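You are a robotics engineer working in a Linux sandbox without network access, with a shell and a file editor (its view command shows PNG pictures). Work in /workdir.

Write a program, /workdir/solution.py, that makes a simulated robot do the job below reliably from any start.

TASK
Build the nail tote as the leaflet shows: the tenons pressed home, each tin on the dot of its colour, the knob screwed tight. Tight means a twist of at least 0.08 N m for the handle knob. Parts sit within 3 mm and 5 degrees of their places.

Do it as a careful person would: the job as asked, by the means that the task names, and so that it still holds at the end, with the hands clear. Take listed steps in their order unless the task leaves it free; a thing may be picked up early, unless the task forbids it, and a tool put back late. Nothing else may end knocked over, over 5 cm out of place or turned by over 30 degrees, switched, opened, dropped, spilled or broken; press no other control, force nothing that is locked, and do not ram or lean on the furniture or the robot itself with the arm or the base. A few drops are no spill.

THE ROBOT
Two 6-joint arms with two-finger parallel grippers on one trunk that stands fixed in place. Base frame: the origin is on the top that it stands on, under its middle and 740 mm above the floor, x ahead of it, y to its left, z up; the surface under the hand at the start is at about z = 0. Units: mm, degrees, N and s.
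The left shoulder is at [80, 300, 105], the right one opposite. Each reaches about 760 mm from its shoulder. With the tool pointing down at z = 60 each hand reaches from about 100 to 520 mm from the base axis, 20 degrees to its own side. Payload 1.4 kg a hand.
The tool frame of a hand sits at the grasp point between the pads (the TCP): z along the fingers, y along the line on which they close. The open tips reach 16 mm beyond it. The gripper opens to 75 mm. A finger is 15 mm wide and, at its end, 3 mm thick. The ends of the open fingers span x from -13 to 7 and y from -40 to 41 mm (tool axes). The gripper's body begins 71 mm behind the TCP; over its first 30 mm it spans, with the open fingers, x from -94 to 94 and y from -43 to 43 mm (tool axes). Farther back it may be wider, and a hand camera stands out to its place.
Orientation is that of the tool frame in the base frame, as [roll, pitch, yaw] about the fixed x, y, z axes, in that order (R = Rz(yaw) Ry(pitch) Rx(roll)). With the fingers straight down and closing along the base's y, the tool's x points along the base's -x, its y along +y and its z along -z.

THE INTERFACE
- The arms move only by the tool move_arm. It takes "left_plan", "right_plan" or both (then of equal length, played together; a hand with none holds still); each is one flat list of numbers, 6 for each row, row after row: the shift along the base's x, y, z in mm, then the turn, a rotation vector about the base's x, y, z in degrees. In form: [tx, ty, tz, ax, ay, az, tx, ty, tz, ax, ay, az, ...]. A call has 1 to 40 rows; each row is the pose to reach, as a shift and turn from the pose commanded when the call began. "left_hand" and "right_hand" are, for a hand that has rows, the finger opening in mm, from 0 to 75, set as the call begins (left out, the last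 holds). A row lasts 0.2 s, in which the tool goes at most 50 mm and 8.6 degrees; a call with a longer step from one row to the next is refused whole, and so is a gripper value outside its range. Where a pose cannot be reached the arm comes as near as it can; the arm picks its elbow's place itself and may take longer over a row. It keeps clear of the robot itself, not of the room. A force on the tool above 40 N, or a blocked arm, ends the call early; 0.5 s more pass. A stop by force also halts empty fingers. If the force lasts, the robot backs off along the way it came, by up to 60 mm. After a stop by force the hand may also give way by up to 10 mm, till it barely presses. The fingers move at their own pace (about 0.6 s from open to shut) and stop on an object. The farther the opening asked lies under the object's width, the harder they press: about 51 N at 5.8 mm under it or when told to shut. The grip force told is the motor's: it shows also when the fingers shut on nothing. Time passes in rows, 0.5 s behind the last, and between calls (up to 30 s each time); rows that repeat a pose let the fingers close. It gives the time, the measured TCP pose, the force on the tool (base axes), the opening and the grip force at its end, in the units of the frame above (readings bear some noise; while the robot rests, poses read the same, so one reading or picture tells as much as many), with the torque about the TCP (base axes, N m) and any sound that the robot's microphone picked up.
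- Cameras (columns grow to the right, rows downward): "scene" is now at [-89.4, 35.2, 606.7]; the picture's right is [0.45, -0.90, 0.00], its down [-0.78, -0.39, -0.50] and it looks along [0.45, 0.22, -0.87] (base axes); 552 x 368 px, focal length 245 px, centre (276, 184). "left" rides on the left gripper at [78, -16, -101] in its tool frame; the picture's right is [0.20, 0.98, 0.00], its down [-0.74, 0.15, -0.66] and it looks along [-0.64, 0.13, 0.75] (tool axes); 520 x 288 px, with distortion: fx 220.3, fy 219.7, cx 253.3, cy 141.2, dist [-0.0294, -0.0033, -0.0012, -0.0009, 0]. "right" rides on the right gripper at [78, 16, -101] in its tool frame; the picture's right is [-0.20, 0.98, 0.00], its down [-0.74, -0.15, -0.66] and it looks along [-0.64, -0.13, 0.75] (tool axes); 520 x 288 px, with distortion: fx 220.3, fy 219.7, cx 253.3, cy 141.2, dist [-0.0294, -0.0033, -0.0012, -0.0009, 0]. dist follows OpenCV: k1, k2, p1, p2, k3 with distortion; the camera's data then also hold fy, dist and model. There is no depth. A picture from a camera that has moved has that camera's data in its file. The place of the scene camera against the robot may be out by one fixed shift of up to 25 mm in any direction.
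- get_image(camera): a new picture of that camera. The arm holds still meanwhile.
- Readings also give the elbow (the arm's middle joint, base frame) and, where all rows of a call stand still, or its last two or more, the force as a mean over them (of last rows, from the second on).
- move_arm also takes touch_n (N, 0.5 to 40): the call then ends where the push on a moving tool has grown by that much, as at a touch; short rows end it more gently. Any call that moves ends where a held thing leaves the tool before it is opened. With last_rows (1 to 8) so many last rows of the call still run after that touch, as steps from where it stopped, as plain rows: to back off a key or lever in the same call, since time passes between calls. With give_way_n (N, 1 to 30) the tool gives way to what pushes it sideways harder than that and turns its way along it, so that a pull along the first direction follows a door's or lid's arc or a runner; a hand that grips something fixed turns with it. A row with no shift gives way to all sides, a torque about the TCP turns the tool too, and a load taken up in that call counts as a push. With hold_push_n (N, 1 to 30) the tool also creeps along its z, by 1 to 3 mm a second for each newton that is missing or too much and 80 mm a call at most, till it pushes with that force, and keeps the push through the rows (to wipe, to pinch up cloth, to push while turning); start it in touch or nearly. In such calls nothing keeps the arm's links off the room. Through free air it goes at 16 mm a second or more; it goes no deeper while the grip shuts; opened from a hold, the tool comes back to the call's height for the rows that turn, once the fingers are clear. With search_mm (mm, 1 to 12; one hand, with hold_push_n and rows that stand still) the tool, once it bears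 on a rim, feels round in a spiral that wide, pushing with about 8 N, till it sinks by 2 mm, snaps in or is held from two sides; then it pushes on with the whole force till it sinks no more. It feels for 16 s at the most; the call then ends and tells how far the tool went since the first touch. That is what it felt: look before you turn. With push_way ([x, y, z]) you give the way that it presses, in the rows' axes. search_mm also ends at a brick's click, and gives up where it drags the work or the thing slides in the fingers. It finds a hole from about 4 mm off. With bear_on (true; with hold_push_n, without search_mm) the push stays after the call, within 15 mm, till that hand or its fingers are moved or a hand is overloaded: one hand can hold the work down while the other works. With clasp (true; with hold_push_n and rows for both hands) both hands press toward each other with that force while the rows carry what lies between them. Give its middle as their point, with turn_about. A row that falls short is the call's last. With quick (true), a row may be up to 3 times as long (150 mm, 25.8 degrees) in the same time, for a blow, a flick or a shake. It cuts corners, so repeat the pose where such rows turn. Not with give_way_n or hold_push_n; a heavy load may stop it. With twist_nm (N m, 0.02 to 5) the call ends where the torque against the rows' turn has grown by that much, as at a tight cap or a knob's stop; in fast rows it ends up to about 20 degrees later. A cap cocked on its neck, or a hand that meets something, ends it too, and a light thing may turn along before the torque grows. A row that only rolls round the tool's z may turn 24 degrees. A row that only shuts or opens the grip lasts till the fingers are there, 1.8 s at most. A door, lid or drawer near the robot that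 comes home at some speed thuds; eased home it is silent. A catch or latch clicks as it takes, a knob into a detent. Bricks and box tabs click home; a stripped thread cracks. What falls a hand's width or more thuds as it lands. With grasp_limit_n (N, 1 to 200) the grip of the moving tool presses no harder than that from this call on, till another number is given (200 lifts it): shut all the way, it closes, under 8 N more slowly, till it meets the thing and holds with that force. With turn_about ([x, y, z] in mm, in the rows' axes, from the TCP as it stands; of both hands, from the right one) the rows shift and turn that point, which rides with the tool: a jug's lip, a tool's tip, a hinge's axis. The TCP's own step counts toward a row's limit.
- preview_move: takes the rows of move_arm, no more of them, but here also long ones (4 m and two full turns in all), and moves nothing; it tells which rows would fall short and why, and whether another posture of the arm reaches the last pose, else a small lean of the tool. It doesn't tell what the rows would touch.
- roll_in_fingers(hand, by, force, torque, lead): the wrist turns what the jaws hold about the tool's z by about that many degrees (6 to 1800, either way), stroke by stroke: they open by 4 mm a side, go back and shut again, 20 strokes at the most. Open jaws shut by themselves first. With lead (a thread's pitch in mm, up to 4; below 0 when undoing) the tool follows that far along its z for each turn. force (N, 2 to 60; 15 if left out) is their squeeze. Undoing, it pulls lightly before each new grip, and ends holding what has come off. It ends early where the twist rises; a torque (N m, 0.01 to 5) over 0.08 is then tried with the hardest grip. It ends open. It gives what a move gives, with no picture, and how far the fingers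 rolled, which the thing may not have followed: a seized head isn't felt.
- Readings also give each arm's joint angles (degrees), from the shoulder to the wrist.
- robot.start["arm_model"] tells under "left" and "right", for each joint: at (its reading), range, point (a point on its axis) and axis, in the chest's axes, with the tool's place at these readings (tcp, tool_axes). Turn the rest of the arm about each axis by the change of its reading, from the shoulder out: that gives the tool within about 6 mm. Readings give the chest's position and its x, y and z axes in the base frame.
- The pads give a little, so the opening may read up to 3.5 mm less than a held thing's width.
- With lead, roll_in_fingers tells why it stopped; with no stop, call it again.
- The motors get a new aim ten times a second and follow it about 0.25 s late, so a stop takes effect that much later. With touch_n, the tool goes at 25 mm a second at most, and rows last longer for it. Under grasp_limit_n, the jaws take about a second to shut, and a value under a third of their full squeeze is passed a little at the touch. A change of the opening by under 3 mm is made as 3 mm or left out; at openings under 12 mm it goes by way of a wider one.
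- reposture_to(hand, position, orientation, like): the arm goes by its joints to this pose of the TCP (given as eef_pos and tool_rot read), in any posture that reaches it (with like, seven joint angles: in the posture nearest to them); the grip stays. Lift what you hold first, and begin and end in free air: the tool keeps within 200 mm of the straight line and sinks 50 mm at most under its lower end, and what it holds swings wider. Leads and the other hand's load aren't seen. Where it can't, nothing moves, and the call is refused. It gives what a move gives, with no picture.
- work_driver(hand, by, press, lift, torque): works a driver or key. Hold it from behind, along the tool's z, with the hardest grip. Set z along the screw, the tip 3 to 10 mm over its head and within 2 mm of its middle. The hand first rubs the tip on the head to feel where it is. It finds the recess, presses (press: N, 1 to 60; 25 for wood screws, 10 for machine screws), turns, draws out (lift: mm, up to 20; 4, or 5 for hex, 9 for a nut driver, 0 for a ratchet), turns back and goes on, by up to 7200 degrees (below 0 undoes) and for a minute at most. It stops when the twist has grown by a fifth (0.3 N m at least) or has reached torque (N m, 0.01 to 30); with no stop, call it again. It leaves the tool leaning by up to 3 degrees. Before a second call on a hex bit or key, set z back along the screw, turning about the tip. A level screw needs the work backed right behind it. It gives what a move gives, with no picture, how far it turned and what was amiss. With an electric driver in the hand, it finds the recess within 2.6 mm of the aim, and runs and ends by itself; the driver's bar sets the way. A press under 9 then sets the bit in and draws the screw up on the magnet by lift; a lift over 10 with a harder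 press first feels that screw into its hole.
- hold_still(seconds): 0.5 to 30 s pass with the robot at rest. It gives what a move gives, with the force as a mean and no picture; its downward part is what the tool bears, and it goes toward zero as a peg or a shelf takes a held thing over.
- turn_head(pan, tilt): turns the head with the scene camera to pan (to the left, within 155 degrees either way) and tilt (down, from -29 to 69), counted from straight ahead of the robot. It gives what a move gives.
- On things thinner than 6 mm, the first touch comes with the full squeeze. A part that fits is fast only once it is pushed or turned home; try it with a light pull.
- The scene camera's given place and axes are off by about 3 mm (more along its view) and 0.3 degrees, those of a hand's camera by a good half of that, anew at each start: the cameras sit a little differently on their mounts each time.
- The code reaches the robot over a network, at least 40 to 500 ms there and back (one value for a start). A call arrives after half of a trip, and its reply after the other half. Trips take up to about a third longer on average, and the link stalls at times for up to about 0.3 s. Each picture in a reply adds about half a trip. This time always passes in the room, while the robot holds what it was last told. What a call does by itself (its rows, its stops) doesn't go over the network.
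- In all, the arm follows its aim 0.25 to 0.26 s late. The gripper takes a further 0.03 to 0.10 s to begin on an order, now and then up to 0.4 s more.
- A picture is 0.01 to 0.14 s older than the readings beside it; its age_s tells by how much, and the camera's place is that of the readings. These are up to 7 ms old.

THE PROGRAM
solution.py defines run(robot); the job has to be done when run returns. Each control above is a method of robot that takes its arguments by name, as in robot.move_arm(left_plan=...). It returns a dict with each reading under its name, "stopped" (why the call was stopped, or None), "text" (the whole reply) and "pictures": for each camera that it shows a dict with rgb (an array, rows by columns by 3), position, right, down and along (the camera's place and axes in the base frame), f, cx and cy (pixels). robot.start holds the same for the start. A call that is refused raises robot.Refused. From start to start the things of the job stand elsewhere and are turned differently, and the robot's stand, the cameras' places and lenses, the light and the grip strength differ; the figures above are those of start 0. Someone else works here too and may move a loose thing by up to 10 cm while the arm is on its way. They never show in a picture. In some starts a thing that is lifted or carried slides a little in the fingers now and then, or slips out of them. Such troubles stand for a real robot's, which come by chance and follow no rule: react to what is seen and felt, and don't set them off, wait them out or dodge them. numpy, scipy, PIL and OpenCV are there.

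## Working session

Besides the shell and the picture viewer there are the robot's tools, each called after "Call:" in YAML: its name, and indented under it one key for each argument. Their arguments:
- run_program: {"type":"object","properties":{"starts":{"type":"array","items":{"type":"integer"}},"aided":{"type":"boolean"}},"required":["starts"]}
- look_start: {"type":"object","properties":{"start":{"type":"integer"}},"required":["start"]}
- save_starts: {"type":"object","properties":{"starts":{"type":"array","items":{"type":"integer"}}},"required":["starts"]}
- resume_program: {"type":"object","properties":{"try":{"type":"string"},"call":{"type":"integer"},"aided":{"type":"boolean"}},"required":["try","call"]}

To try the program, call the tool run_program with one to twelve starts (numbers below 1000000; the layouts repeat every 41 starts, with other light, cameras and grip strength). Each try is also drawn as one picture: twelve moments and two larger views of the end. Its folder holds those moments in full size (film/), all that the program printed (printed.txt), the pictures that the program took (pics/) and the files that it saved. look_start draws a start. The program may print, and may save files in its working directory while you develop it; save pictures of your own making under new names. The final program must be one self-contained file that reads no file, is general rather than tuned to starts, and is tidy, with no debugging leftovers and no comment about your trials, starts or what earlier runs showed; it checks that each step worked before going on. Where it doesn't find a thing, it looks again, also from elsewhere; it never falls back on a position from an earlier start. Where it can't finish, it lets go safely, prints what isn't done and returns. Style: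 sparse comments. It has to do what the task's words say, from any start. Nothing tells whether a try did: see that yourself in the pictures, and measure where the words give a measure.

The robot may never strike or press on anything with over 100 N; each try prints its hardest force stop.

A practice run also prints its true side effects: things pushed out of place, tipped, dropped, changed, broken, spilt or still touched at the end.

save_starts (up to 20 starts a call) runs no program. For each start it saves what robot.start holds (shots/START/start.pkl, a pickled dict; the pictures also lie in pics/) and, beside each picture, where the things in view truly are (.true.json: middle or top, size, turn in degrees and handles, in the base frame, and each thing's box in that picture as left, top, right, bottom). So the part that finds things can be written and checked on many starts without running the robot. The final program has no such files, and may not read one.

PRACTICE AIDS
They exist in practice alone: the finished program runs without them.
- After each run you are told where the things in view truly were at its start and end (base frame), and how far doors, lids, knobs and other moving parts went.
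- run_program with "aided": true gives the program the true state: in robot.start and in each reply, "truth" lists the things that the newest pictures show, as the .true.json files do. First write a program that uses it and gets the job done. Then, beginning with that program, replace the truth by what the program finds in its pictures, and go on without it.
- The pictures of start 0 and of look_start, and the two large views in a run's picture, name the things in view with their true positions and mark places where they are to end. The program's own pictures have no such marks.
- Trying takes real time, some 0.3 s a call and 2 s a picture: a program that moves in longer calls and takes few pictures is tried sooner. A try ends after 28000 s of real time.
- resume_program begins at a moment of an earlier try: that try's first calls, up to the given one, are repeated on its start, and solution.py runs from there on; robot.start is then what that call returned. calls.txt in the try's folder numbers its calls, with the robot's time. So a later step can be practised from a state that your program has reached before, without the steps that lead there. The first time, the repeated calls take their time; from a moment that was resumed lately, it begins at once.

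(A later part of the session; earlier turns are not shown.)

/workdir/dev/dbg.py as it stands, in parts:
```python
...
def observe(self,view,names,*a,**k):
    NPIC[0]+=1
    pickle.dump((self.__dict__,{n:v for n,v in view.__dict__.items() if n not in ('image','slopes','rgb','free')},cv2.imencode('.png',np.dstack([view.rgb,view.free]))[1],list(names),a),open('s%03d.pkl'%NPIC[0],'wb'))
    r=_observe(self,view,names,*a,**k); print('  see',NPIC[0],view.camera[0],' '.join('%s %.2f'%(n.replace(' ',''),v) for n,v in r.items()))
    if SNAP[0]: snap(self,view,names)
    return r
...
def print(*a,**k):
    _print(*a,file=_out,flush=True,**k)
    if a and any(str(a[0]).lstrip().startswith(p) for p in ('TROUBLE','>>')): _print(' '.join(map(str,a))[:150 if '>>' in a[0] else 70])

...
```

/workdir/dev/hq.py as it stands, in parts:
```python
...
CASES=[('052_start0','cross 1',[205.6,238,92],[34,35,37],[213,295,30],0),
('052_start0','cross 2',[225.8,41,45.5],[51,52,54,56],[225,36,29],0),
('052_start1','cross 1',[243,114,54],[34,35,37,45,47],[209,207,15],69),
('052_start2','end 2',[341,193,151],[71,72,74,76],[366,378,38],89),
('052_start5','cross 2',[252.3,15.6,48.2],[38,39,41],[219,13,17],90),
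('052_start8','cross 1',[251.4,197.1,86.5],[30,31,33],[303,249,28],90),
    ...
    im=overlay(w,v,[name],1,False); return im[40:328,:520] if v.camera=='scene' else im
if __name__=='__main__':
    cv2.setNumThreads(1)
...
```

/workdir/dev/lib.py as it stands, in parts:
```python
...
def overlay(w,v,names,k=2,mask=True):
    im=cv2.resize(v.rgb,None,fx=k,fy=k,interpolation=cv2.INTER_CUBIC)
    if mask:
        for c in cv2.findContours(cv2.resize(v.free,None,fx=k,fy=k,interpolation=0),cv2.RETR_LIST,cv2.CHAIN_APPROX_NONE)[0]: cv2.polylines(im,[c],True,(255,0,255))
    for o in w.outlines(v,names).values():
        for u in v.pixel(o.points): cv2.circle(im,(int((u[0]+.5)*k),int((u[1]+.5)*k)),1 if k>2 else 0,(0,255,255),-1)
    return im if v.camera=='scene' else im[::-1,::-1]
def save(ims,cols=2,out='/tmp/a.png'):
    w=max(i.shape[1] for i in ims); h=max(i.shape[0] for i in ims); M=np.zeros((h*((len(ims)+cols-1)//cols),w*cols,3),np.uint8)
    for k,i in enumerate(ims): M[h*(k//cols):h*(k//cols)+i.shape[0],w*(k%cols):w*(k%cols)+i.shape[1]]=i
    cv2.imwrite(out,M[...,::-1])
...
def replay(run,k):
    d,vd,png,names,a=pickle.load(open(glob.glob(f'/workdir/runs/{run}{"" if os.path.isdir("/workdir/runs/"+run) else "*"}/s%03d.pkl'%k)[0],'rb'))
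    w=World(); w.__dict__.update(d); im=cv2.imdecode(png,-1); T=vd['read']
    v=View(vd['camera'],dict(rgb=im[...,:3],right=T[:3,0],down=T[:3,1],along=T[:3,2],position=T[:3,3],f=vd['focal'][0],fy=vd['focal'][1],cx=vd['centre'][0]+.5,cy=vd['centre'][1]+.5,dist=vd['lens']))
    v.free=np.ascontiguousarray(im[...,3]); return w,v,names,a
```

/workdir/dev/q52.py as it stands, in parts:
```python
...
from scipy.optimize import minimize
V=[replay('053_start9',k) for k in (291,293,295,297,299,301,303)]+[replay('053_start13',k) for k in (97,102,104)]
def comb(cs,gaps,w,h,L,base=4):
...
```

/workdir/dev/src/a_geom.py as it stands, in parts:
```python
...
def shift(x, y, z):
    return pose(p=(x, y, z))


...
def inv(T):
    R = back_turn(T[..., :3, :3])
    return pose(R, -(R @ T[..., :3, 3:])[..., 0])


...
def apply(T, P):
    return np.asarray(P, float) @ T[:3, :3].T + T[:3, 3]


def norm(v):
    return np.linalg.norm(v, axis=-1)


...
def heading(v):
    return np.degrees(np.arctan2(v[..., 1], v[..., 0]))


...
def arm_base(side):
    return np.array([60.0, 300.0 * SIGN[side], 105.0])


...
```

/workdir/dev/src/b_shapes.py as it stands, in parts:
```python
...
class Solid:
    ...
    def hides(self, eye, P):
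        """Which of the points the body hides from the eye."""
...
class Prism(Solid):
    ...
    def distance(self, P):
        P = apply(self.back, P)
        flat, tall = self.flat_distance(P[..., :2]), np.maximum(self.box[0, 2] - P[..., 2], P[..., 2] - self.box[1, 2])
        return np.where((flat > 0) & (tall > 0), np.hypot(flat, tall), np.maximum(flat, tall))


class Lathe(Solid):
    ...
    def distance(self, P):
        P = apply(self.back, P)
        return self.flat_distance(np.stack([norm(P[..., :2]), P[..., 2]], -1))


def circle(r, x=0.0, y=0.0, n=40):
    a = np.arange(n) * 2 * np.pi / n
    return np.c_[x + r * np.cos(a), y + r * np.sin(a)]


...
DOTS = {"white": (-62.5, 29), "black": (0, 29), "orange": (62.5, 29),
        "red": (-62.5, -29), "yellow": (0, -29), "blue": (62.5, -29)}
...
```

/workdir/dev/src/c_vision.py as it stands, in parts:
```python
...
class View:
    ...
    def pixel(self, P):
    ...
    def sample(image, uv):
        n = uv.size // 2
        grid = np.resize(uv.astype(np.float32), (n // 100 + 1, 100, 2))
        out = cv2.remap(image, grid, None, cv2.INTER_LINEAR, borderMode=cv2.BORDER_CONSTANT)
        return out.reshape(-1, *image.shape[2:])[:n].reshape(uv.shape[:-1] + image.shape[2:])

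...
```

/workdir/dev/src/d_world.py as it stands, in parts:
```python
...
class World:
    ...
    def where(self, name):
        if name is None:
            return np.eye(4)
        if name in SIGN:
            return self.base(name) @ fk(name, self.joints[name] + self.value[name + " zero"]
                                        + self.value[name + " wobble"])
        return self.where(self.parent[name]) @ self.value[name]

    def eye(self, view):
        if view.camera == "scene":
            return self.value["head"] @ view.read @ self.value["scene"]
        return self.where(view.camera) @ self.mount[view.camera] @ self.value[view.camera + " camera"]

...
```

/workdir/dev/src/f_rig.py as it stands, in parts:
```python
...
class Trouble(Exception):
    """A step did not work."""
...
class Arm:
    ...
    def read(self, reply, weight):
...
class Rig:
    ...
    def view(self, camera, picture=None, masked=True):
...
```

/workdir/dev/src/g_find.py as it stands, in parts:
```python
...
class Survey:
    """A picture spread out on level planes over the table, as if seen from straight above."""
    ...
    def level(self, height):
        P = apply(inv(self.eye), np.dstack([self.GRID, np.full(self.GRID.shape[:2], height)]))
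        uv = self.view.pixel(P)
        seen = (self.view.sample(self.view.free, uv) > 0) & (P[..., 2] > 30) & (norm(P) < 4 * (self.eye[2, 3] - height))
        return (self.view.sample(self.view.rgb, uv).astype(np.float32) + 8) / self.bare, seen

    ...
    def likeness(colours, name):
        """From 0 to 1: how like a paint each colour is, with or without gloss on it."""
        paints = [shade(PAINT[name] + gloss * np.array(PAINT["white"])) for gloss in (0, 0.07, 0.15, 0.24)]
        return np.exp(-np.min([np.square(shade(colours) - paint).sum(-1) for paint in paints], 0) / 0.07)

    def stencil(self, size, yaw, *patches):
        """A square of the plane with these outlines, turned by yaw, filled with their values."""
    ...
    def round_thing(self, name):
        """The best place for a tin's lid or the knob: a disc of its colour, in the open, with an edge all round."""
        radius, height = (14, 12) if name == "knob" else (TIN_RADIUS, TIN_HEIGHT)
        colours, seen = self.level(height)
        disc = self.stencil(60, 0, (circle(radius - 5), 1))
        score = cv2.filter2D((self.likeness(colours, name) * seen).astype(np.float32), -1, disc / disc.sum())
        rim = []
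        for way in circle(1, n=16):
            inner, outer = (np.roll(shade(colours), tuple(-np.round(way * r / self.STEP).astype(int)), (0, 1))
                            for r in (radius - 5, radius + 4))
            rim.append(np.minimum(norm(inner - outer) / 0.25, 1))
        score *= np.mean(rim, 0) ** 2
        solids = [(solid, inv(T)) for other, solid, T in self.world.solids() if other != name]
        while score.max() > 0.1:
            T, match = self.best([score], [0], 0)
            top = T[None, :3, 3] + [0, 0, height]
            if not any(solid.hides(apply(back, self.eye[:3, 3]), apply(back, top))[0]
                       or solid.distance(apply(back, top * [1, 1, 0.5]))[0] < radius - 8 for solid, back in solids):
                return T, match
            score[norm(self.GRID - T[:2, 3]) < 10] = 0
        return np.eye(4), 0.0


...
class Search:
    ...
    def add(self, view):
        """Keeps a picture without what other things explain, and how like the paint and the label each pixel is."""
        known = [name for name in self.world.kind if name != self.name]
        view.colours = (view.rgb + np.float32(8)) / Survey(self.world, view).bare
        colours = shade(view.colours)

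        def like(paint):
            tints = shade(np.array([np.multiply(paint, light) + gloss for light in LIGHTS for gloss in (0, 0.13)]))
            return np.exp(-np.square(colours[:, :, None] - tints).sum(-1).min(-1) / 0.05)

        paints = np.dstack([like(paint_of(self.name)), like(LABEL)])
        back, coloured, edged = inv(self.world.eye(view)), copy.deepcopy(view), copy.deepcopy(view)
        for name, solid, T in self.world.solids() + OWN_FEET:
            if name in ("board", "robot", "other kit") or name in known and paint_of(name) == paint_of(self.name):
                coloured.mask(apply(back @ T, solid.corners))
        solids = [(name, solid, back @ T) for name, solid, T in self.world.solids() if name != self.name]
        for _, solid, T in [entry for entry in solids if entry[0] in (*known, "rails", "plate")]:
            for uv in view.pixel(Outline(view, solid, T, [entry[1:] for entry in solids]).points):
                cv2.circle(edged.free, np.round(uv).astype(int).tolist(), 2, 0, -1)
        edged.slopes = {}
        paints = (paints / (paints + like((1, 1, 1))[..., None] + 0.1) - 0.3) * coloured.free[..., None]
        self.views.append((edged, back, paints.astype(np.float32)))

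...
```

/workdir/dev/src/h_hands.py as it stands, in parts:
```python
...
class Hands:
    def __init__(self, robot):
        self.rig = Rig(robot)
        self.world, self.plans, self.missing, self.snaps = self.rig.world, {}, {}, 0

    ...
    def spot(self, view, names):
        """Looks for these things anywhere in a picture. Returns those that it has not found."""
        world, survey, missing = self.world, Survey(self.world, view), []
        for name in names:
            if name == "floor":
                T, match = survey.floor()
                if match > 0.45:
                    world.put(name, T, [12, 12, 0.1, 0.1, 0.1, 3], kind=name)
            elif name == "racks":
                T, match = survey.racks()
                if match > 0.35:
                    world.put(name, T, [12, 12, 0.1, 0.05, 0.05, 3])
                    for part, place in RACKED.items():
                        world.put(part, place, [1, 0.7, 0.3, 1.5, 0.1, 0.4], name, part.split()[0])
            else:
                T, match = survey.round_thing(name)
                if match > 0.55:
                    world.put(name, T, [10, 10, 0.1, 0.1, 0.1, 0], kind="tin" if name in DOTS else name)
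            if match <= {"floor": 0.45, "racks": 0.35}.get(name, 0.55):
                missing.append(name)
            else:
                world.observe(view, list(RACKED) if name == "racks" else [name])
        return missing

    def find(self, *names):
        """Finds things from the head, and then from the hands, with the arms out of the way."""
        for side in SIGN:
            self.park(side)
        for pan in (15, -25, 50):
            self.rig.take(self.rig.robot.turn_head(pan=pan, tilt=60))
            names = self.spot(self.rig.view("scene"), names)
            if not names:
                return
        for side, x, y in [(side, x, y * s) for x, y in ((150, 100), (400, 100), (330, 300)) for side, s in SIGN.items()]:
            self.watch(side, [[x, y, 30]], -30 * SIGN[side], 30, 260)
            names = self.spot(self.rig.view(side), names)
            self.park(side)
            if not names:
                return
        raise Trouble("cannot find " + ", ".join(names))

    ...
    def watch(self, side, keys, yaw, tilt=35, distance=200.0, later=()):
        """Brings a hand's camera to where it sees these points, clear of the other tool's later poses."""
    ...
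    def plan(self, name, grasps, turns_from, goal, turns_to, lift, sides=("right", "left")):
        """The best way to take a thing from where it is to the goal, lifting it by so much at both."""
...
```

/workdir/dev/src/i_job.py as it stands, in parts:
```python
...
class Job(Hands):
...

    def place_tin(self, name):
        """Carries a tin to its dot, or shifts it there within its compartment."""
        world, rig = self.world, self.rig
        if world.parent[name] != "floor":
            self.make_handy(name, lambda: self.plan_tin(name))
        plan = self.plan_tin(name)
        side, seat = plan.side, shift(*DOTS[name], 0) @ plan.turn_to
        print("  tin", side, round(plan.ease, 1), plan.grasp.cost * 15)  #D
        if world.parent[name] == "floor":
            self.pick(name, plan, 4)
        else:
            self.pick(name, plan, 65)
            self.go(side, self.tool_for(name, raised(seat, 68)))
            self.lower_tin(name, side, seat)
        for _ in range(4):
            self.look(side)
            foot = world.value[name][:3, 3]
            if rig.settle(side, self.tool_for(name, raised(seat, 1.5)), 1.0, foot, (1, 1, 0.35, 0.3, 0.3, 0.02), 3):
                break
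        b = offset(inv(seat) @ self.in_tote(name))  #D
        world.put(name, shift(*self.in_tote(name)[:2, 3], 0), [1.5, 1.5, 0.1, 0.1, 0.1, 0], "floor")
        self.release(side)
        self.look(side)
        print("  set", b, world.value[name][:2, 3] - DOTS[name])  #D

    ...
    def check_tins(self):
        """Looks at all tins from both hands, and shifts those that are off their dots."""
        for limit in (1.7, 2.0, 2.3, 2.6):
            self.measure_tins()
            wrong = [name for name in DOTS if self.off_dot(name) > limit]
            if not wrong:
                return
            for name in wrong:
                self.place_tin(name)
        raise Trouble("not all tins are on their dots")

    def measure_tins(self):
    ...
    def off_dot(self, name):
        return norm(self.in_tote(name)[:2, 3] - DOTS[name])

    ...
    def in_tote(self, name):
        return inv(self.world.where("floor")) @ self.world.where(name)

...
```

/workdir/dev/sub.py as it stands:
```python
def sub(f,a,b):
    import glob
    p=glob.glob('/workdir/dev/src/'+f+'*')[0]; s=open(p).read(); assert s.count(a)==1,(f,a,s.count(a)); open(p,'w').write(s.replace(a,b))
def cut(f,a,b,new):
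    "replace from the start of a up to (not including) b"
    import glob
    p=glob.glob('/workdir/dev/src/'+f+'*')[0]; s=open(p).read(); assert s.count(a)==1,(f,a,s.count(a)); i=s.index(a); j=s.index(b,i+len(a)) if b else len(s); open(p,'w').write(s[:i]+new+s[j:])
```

View /tmp/a.png

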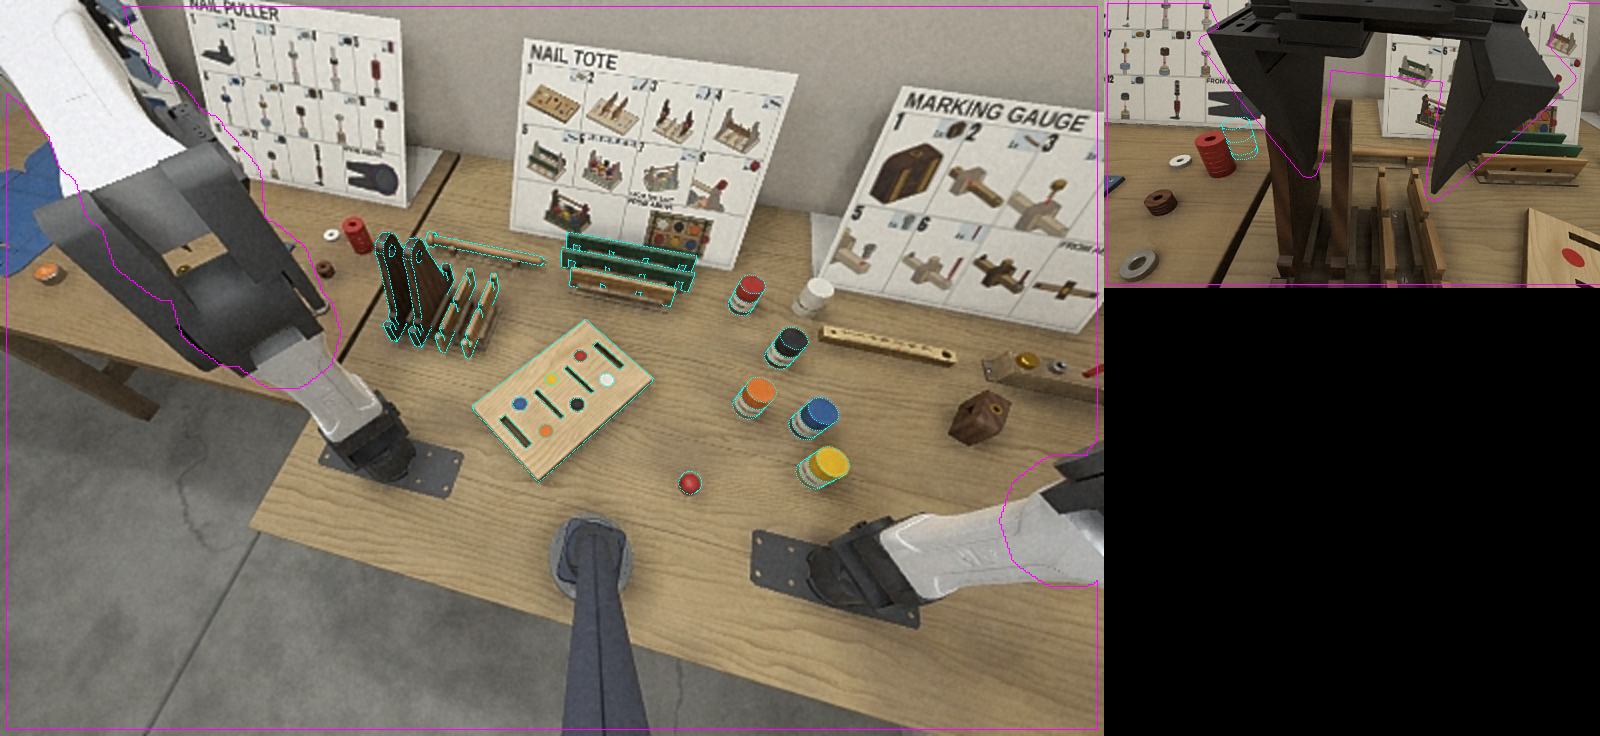

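```bash
cd /workdir/dev; cat m3.py | head -30; cat > q57.py <<'E'
from lib import *
for k in (8,16):
    w,v,names,_=replay('053_start13',k); S=Survey(w,v); T,m=S.round_thing('white'); print(T[:2,3],m)
    sol=w.solids; w.solids=lambda:[]; T,m=S.round_thing('white'); print('  free',T[:2,3],m)
    top=T[None,:3,3]+[0,0,58]
    print([(n,bool(s.hides(apply(inv(F),S.eye[:3,3]),apply(inv(F),top))[0]),s.distance(apply(inv(F),top*[1,1,.5]))[0].round()) for n,s,F in sol() if n in ('board','other kit')])
    c,seen=S.level(58); i=np.unravel_index(norm(S.GRID-[488,-273]).argmin(),seen.shape); print(c[i],S.likeness(c,'white')[i[0]-6:i[0]+7:3,i[1]-6:i[1]+7:3],S.bare)
E
python3 q57.py
```

```text
from lib import *
import sys
class R: pass
for n in [int(a) for a in sys.argv[1:]] or range(30):
    r=R(); r.start=pickle.load(open(f'../shots/{n}/start.pkl','rb')); j=Job(r); w=j.world; t0=time.time()
    tr={t['name']:t for f in glob.glob(f'../shots/{n}/pics/*.true.json') for t in json.load(open(f))['things']}
    v=j.rig.view('scene',r.start['pictures']['scene']); S=Survey(w,v)
    T,m=S.floor(); t=tr['tote floor']; e=T[:2,3]-t['centre'][:2]; out='%2d F %.2f (%3.0f %3.0f %3.0f)'%(n,m,*e,wrap(heading(T[:,0])-t['yaw']))
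    w.put('floor',T,[12,12,.1,.1,.1,3],kind='floor')
    T,m=S.racks(); t=tr['long divider']; out+=' R %.2f (%3.0f %3.0f %3.0f)'%(m,*(T[:2,3]-t['centre'][:2]-e),heading(T[:,0]))
    w.put('racks',T,[12,12,.1,.05,.05,3])
    for k,T in RACKED.items(): w.put(k,T,[1,.7,.3,1.5,.1,.4],'racks',k.split()[0])
    for k in (*DOTS,'knob'):
        T,m=S.round_thing(k); t=tr.get(k+' nail tin' if k!='knob' else 'handle knob')
        d=norm(T[:2,3]-t['centre'][:2]-e) if t else -1
        out+=' %s %.2f%s'%(k[:3],m,'   ' if d<16 else '!%d'%d)
        if m>.3: w.put(k,T,[10,10,.1,.1,.1,0],kind='tin' if k!='knob' else k)
    print(out,'%.1f'%(time.time()-t0))
[490. 170.] 0.43812487
  free [705.  297.5] 0.46654356
[('other kit', False, np.float64(521.0)), ('other kit', False, np.float64(636.0)), ('board', True, np.float64(92.0)), ('board', False, np.float64(498.0)), ('board', False, np.float64(133.0))]
[1.23 1.38 1.69] [[0.   0.97 0.94 0.93 0.93]
 [0.02 0.97 0.93 0.93 0.92]
 [0.04 0.96 0.94 0.93 0.9 ]
 [0.15 0.94 0.94 0.89 0.19]
 [0.12 0.76 0.78 0.73 0.06]] [159. 139. 106.]
[ 477.5 -270. ] 0.49119568
  free [702.5 -77.5] 0.5404884
[('other kit', False, np.float64(269.0)), ('other kit', False, np.float64(345.0)), ('board', True, np.float64(83.0)), ('board', False, np.float64(206.0)), ('board', False, np.float64(415.0))]
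[1.37 1.56 1.93] [[0.99 0.99 0.99 0.99 0.99]
 [1.   0.99 0.99 0.99 0.98]
 [0.99 0.99 1.   0.99 0.93]
 [0.97 0.99 1.   0.99 0.2 ]
 [0.97 0.96 0.98 0.83 0.13]] [162. 142. 108.]
```

```bash
cd /workdir/runs; grep -v "  see" 053_start13/log.txt | grep -A22 "CK white" | cut -c1-170; grep -v "  see" 053_start9/log.txt | grep -A40 "CK tins on" | cut -c1-170 | grep -v "grip\|pick"
```

```text
== CK white tin call 323 pic 85 t 520.3
  tin left 8.6 10.0
  TROUBLE the white is not where it was 86 [('set_tin', 2016), ('place_tin', 2029), ('pick', 1881), ('take', 1852)]
>> LOST white None t 531.6 [424.8 527.1  -0.    0.   -0.   -0.2]
  hunt white right 90 0.52 0.44 1.1 [ 481.5 -276.    -0.4    0.     0.    73.2]
  hunt white left 92 0.48 0.37 0.4 [ 481.4 -275.9    0.     0.     0.    61.9]
>> found white [ 482.2 -276.5   29. ] tilt 0 t 598 [ 5.8  3.5 -0. ] 0
  tin right 12.1 37.0
  pick white right [  7.7  -0.6 -21.1] [ 1.1 -2.2  0.6] [-0.1  0.9 -0. ] 12.1
  grip right 0 39.8 60.0
  TROUBLE the white is not where it was 94 [('set_tin', 2016), ('place_tin', 2030), ('go', 1705), ('go', 1136)]
>> LOST white right t 617.1 [452.7 -89.4 106.3  -3.1   3.4  56.5]
  hunt white right 98 0.55 0.49 14.2 [ 533.3  -64.7   19.6 -122.7   -1.   121.4]
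  hunt white left 100 0.6 0.52 1.8 [ 531.8  -65.1   20.2 -109.2  -26.3  106.6]
>> found white [503.4 -63.8  19.1] tilt 90 t 678 [4.6 3.8 0.9] 90
  tin left -4.0 0.0
  TROUBLE the white is not where it was 100 [('set_tin', 2016), ('place_tin', 2029), ('pick', 1881), ('take', 1842)]
>> LOST white None t 678.5 [ 532.4  -65.5   19.  -125.4    3.7  125.8]
  hunt white right 104 0.54 0.49 11.7 [532.6 -63.7  20.   60.5 -76.3 -65. ]
  hunt white left 106 0.59 0.53 2.0 [530.9 -64.   20.7  61.  -75.7 -64.4]
>> found white [503.  -63.6  18.9] tilt 90 t 735 [5.  3.6 1.1] 90
  tin left -3.0 0.0
  TROUBLE the white is not where it was 106 [('set_tin', 2016), ('place_tin', 2029), ('pick', 1881), ('take', 1842)]
== CK tins on their dots call 738 pic 202 t 1276.7
  tins [1.8 0.8] [-0.1  0.6] [ 0.4 -0.4] [-0.6 -0.8] [-1.1 -0.4] [0.7 0.2]
  tin right 11.6 52.0
  set [-0.5 -0.3  1.7 -1.9  0.9  4.6] [4.3 2.6]
  tins [3.9 1.9] [-0.   0.6] [ 0.3 -0.3] [-0.6 -0.8] [-1.  -0.2] [0.7 0.2]
  tin right 10.6 52.0
  set [-0.2  0.4  2.2 -0.9  0.4  2.4] [3.3 2.2]
  tins [2.6 1.3] [-0.2  0.7] [ 0.4 -0.4] [-0.6 -0.7] [-1.  -0.3] [0.7 0.2]
  tin right 10.6 52.0
  set [-0.1  0.3  1.8 -2.   0.5  4.6] [3.3 2. ]
  tins [3.1 1.2] [-0.2  0.7] [ 0.3 -0.3] [-0.6 -0.7] [-0.9 -0.2] [0.8 0.2]
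  tin right 10.6 52.0
  set [-0.4 -0.5 -0.4 -0.1  0.7 -0.4] [3.9 2.3]
  TROUBLE not all tins are on their dots 234 [('check_tins', 2073)]
  tins [3.2 1.5] [-0.1  0.7] [ 0.5 -0.4] [-0.6 -0.7] [-0.9 -0.1] [0.8 0.3]
  tin right 10.6 52.0
  set [-0.1  0.1  2.3  0.2  0.5 -0.5] [3.1 1.3]
  tins [2.8 0.5] [-0.1  0.7] [ 0.4 -0.2] [-0.6 -0.7] [-1. -0.] [0.8 0.2]
  tin right 10.0 52.0
  set [ 0.2 -0.2  2.7 -2.   0.8  3.5] [2.3 2.6]
  tins [2.4 2.2] [-0.2  0.7] [ 0.4 -0.3] [-0.6 -0.6] [-0.9 -0. ] [0.8 0.3]
  tin right 11.6 52.0
```

```bash
cd /workdir/dev; grep -A26 "CK tins on" ../runs/053_start9/log.txt | grep "see" | sed 's/side.*end2 [0-9.]*//' | cut -c1-150; tail -3 ../runs/053_start9/log.txt | cut -c1-200; cat > q58.py <<'E'
from lib import *
import sys
ims=[]
run,name=sys.argv[1:3]
for k in eval(sys.argv[3]):
    w,v,names,a=replay(run,k); w.observe(v,names,*a); print(k,v.camera,(inv(w.where('floor'))@w.where(name))[:3,3]-[*DOTS[name],0])
    u=v.pixel(apply(inv(w.eye(v))@w.where(name),[[0,0,50]]))[0]
    im=overlay(w,v,[name],5,False)
    if v.camera!='scene': im=im[::-1,::-1]
    im=np.pad(im,((200,200),(200,200),(0,0))); x,y=np.clip((u*5).astype(int),0,[2600,1440])
    ims.append(im[y:y+400,x:x+400][::-1,::-1])
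save(ims,4)
E
python3 q58.py 053_start9 white 'range(207,215)'
```

```text
  see 203 l floor 0.19 long 0.61  rod 0.39 white 0.50 black 0.43 orange 0.50 red 0.48 yellow 0.51 blue 0.68
  see 204 l floor 0.52 long 0.78  white 0.74 black 0.48 orange 0.54 yellow 0.61 blue 0.45
  see 205 r floor 0.19 long 0.54  rod 0.50 white 0.55 black 0.51 orange 0.46 red 0.58 yellow 0.58 blue 0.49
  see 206 r floor 0.35 long 0.68  white 0.43 black 0.48 orange 0.45 red 0.63 yellow 0.53 blue 0.43
  see 207 r floor 0.19 long 0.86  rod 0.42 white 0.45 black 0.29 red 0.47 yellow 0.40
  see 208 r floor 0.09 long 0.73  rod 0.21 white 0.40 black 0.30 red 0.47 yellow 0.43
  see 209 r floor 0.55 long 0.85  rod 0.45 white 0.43 black 0.34 red 0.63 yellow 0.40
  see 210 r floor 0.44 long 0.82  rod 0.42 white 0.49 black 0.36 red 0.43 yellow 0.34
  see 211 l floor 0.12 long 0.56  rod 0.41 white 0.54 black 0.43 orange 0.46 red 0.46 yellow 0.48 blue 0.62
  see 212 l floor 0.53 long 0.76  white 0.69 black 0.48 orange 0.49 yellow 0.56 blue 0.46
  see 213 r floor 0.15 long 0.53  rod 0.48 white 0.48 black 0.51 orange 0.50 red 0.52 yellow 0.57 blue 0.48
  see 214 r floor 0.38 long 0.65  white 0.47 black 0.51 orange 0.46 red 0.64 yellow 0.56 blue 0.42
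  see 215 r floor 0.15 long 0.79  rod 0.41 white 0.49 black 0.37 red 0.49 yellow 0.41
  see 216 r floor 0.09 long 0.78  rod 0.19 white 0.49 black 0.29 red 0.56 yellow 0.47
  see 217 r floor 0.42 long 0.91  rod 0.47 white 0.55 black 0.32 red 0.57 yellow 0.38
    raise Lost(name) if name in self.loose() else Blocked(f"no hand can get at the {name}")
<run_path>.Lost: the rod is not where it was

207 right [ 1.77  0.86 -0.21]
208 right [ 1.75  0.88 -0.21]
209 right [ 2.64 -6.08  0.  ]
210 right [4.31 2.58 0.  ]
211 left [4.04 1.99 0.  ]
212 left [ 3.84  1.89 -0.02]
213 right [ 3.86  1.89 -0.03]
214 right [ 3.86  1.86 -0.03]
```

View /tmp/a.png

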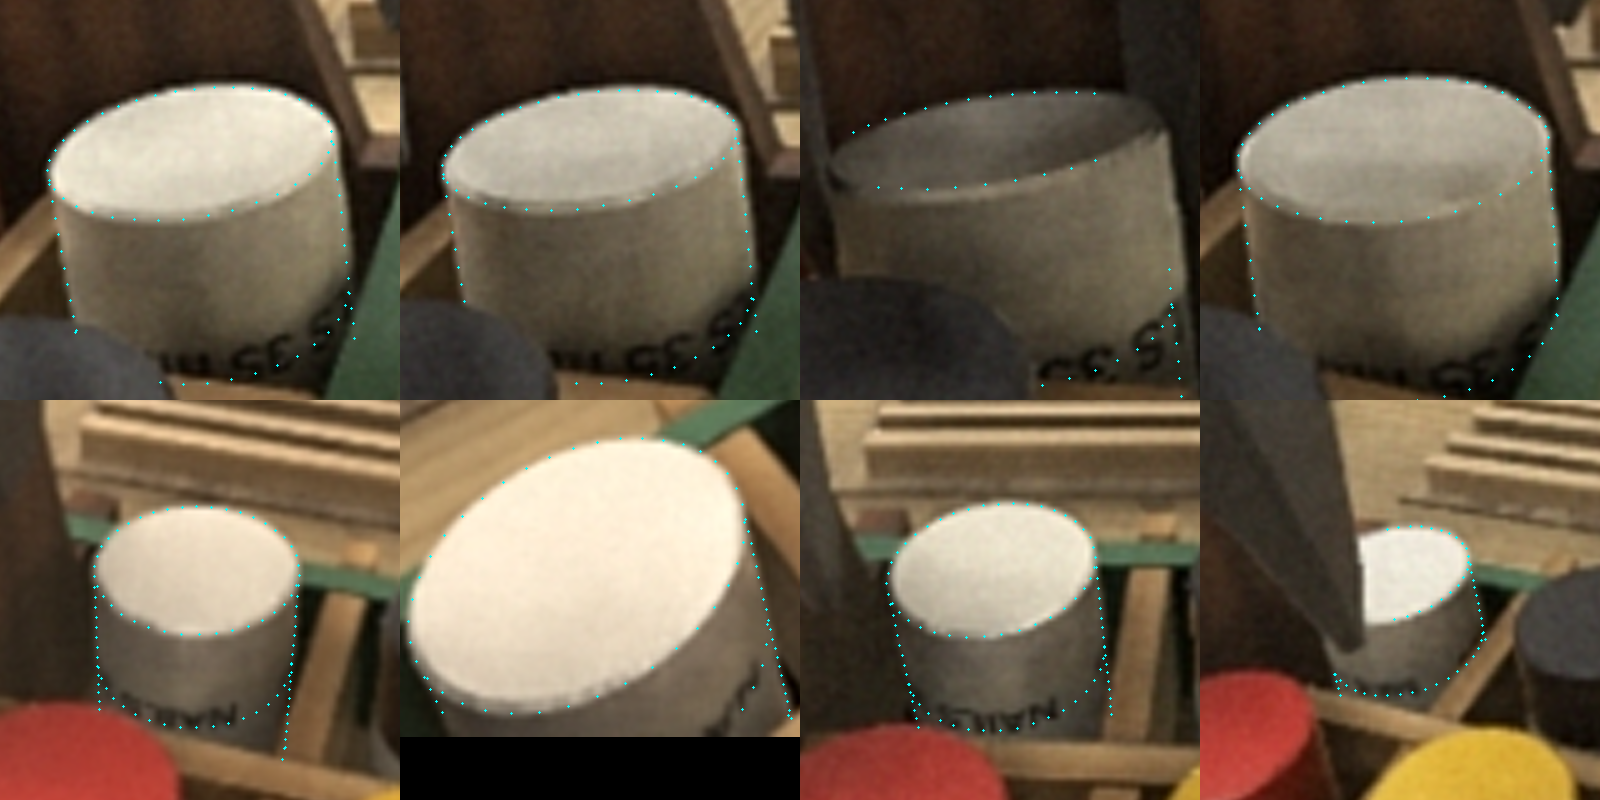

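```bash
cd /workdir/dev; cat > _e.py <<'E'
from sub import *
sub('i_job','''    def place_tin(self, name):
''','''    def place_tin(self, name, bias=(0, 0)):
''')
sub('i_job','side, seat = plan.side, shift(*DOTS[name], 0) @ plan.turn_to','side, seat = plan.side, shift(*np.subtract(DOTS[name], bias), 0) @ plan.turn_to')
cut('i_job','        for limit in (1.7, 2.0, 2.3, 2.6):','        raise Trouble("not all tins','''        bias = dict.fromkeys(DOTS, 0.0)
        for again, limit in enumerate((1.7, 2.0, 2.3, 2.6)):
            self.measure_tins()
            wrong = [name for name in DOTS if norm(self.off_dot(name)) > limit]
            if not wrong:
                return
            for name in wrong:
                bias[name] += 0.6 * bool(again) * self.off_dot(name).clip(-3, 3)
                self.place_tin(name, bias[name])
''')
sub('i_job','return norm(self.in_tote(name)[:2, 3] - DOTS[name])','return self.in_tote(name)[:2, 3] - DOTS[name]')
sub('g_find','''        disc = self.stencil(60, 0,''','''        seen &= norm(self.GRID - self.eye[:2, 3]) < 1.8 * (self.eye[2, 3] - height)
        disc = self.stencil(60, 0,''')
sub('h_hands','''            if match <= {"floor": 0.45, "racks": 0.35}.get(name, 0.55):
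                missing.append(name)
''','''            if match <= {"floor": 0.45, "racks": 0.35}.get(name, 0.55):
                missing.append(name)
                self.hints.append((match, name, *T[:2, 3]))
''')
cut('h_hands','        for side, x, y in [(side, x, y * s)','            names = self.spot(self.rig.view(side), names)','''        hints = [(x, y) for match, name, x, y in sorted(self.hints, reverse=True) if name in names and match > 0.25]
        for x, y in hints[:4] + [(x, y * s) for x, y in ((150, 100), (400, 100), (330, 300)) for s in (1, -1)]:
            side = "left" if y > 0 else "right"
            self.watch(side, [[x, y, 30]], heading([x, y, 0] - arm_base(side)), 10, 260)
''')
sub('h_hands','self.world, self.plans, self.missing, self.snaps = self.rig.world, {}, {}, 0','self.world, self.plans, self.missing, self.hints, self.snaps = self.rig.world, {}, {}, [], 0')
E
python3 _e.py; grep -n "off_dot" src/*.py; sed -n '/def find/,/raise Trouble/p' src/h_hands.py; OMP_NUM_THREADS=1 python3 q53.py '[23,71,83,32]'
```

```text
src/i_job.py:102:            wrong = [name for name in DOTS if norm(self.off_dot(name)) > limit]
src/i_job.py:106:                bias[name] += 0.6 * bool(again) * self.off_dot(name).clip(-3, 3)
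src/i_job.py:123:    def off_dot(self, name):
    def find(self, *names):
        """Finds things from the head, and then from the hands, with the arms out of the way."""
        for side in SIGN:
            self.park(side)
        for pan in (15, -25, 50):
            self.rig.take(self.rig.robot.turn_head(pan=pan, tilt=60))
            names = self.spot(self.rig.view("scene"), names)
            if not names:
                return
        hints = [(x, y) for match, name, x, y in sorted(self.hints, reverse=True) if name in names and match > 0.25]
        for x, y in hints[:4] + [(x, y * s) for x, y in ((150, 100), (400, 100), (330, 300)) for s in (1, -1)]:
            side = "left" if y > 0 else "right"
            self.watch(side, [[x, y, 30]], heading([x, y, 0] - arm_base(side)), 10, 260)
            names = self.spot(self.rig.view(side), names)
            self.park(side)
            if not names:
                return
        raise Trouble("cannot find " + ", ".join(names))
71 053_start8 cross 2 found 0.10 e177 | true 0.16 e6 [0. 0.] far 112 nearest strewn [15. 18. 25.]
23 053_start1 cross 2 found 0.20 e23 | true 0.22 e22 [0. 0.] far 66 nearest strewn [19. 20. 21.]
32 053_start10 long found 0.32 e1 | true 0.35 e0 [0. 0.] far 106 nearest strewn [14. 15. 16.]
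83 053_start9 rod found 0.19 e11 | true 0.27 e42 [8.6 0. ] far 117 nearest strewn [71. 71. 72.]
```

View /tmp/a.png

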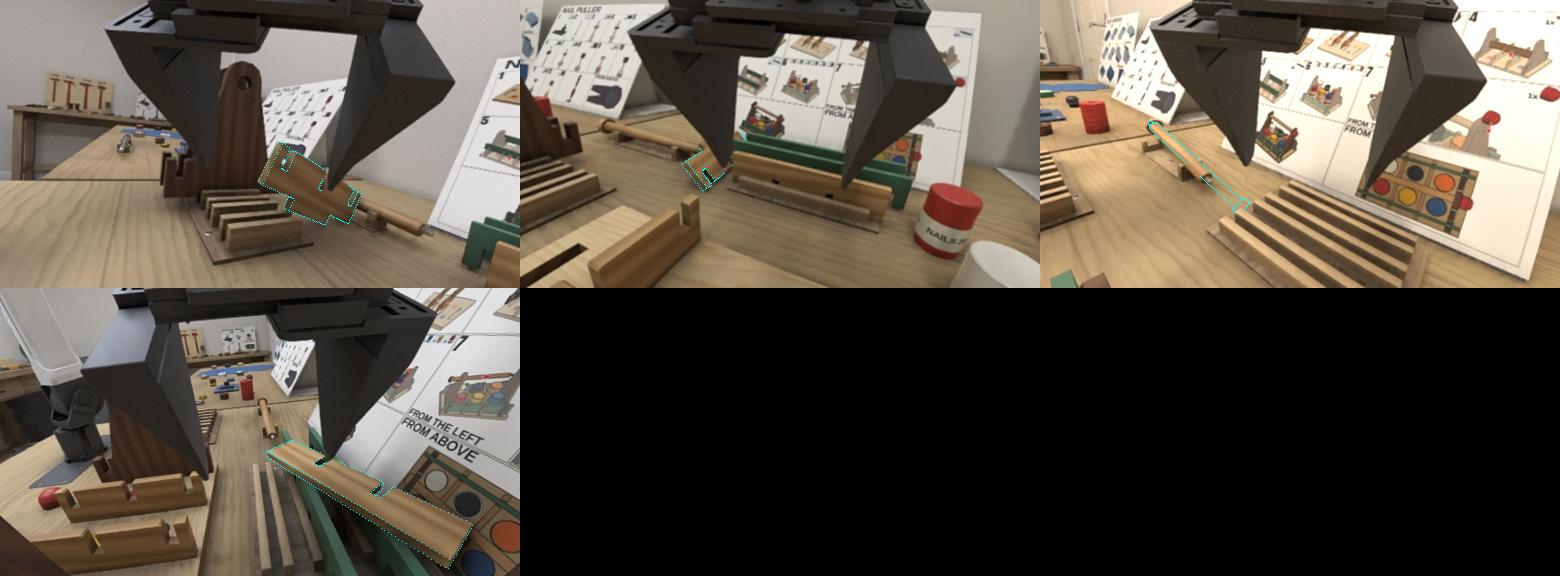

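```bash
cd /workdir/dev; cat > q59.py <<'E'
from lib import *
import hq,sys
def backdrop(run):
    """the first picture of find (pan 15), with the world after it"""
    last=None
    for k in range(2,30):
        w,v,names,_=replay(run,k)
        if v.camera=='scene' and abs(heading(v.read[:3,2])-15)<2: last=(w,v)
        elif last: return w,last[1]
def warp(w0,v0,w,v):
    uv=np.dstack(np.meshgrid(np.arange(v.width),np.arange(v.height))).astype(float)
    ray=v.ray(uv)@v.read[:3,:3].T; P=v.read[:3,3]+ray*((15-v.read[2,3])/np.minimum(ray[...,2],-.05))[...,None]
    u=v0.pixel(apply(inv(v0.read),P)); return v0.sample(v0.rgb,u),v0.sample(v0.free,u)
if __name__=='__main__':
  ims=[]
  for i in eval(sys.argv[1]):
    run,name,near,pics,mid,tilt=hq.CASES[i]; w0,v0=backdrop(run)
    w,v,names,_=replay(run,pics[0]-1)
    if v.camera!='scene': w,v,names,_=replay(run,pics[0])
    old,free=warp(w0,v0,w,v); print(i,v.read[:3,3],v0.read[:3,3],heading(v.read[:3,2]))
    d=cv2.GaussianBlur(np.log(v.rgb+8.)-np.log(old+8.),(0,0),.8); d-=np.median(d[free>0],0); d=norm(d)*free*v.free
    u=v.pixel(apply(inv(w.eye(v)),np.array([mid],float)))[0].astype(int)
    a=np.dstack([np.clip(d*700,0,255).astype(np.uint8)]*3); b=v.rgb.copy()
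    for im in (b,a): cv2.circle(im,u.tolist(),28,(255,0,0)); ims.append(cv2.resize(im[20:240,130:400],None,fx=1.45,fy=1.3))
  save(ims,4)
E
python3 q59.py '[23,71,83,32,6,9]'
```

```text
23 [-82.   13.8 606.9] [-83.5  20.3 606.9] 10.065691772417063
71 [-82.   13.6 607. ] [-83.4  20.7 607.1] 9.935133468277604
83 [-82.   13.8 607. ] [-83.5  20.5 607. ] 9.986250600410187
32 [-82.   13.8 606.9] [-83.5  20.5 606.9] 10.02142324513274
6 [-82.   13.7 606.9] [-83.5  20.6 606.9] 9.989568735871336
9 [-82.   13.8 606.9] [-83.5  20.6 606.9] 10.019092043640574
```

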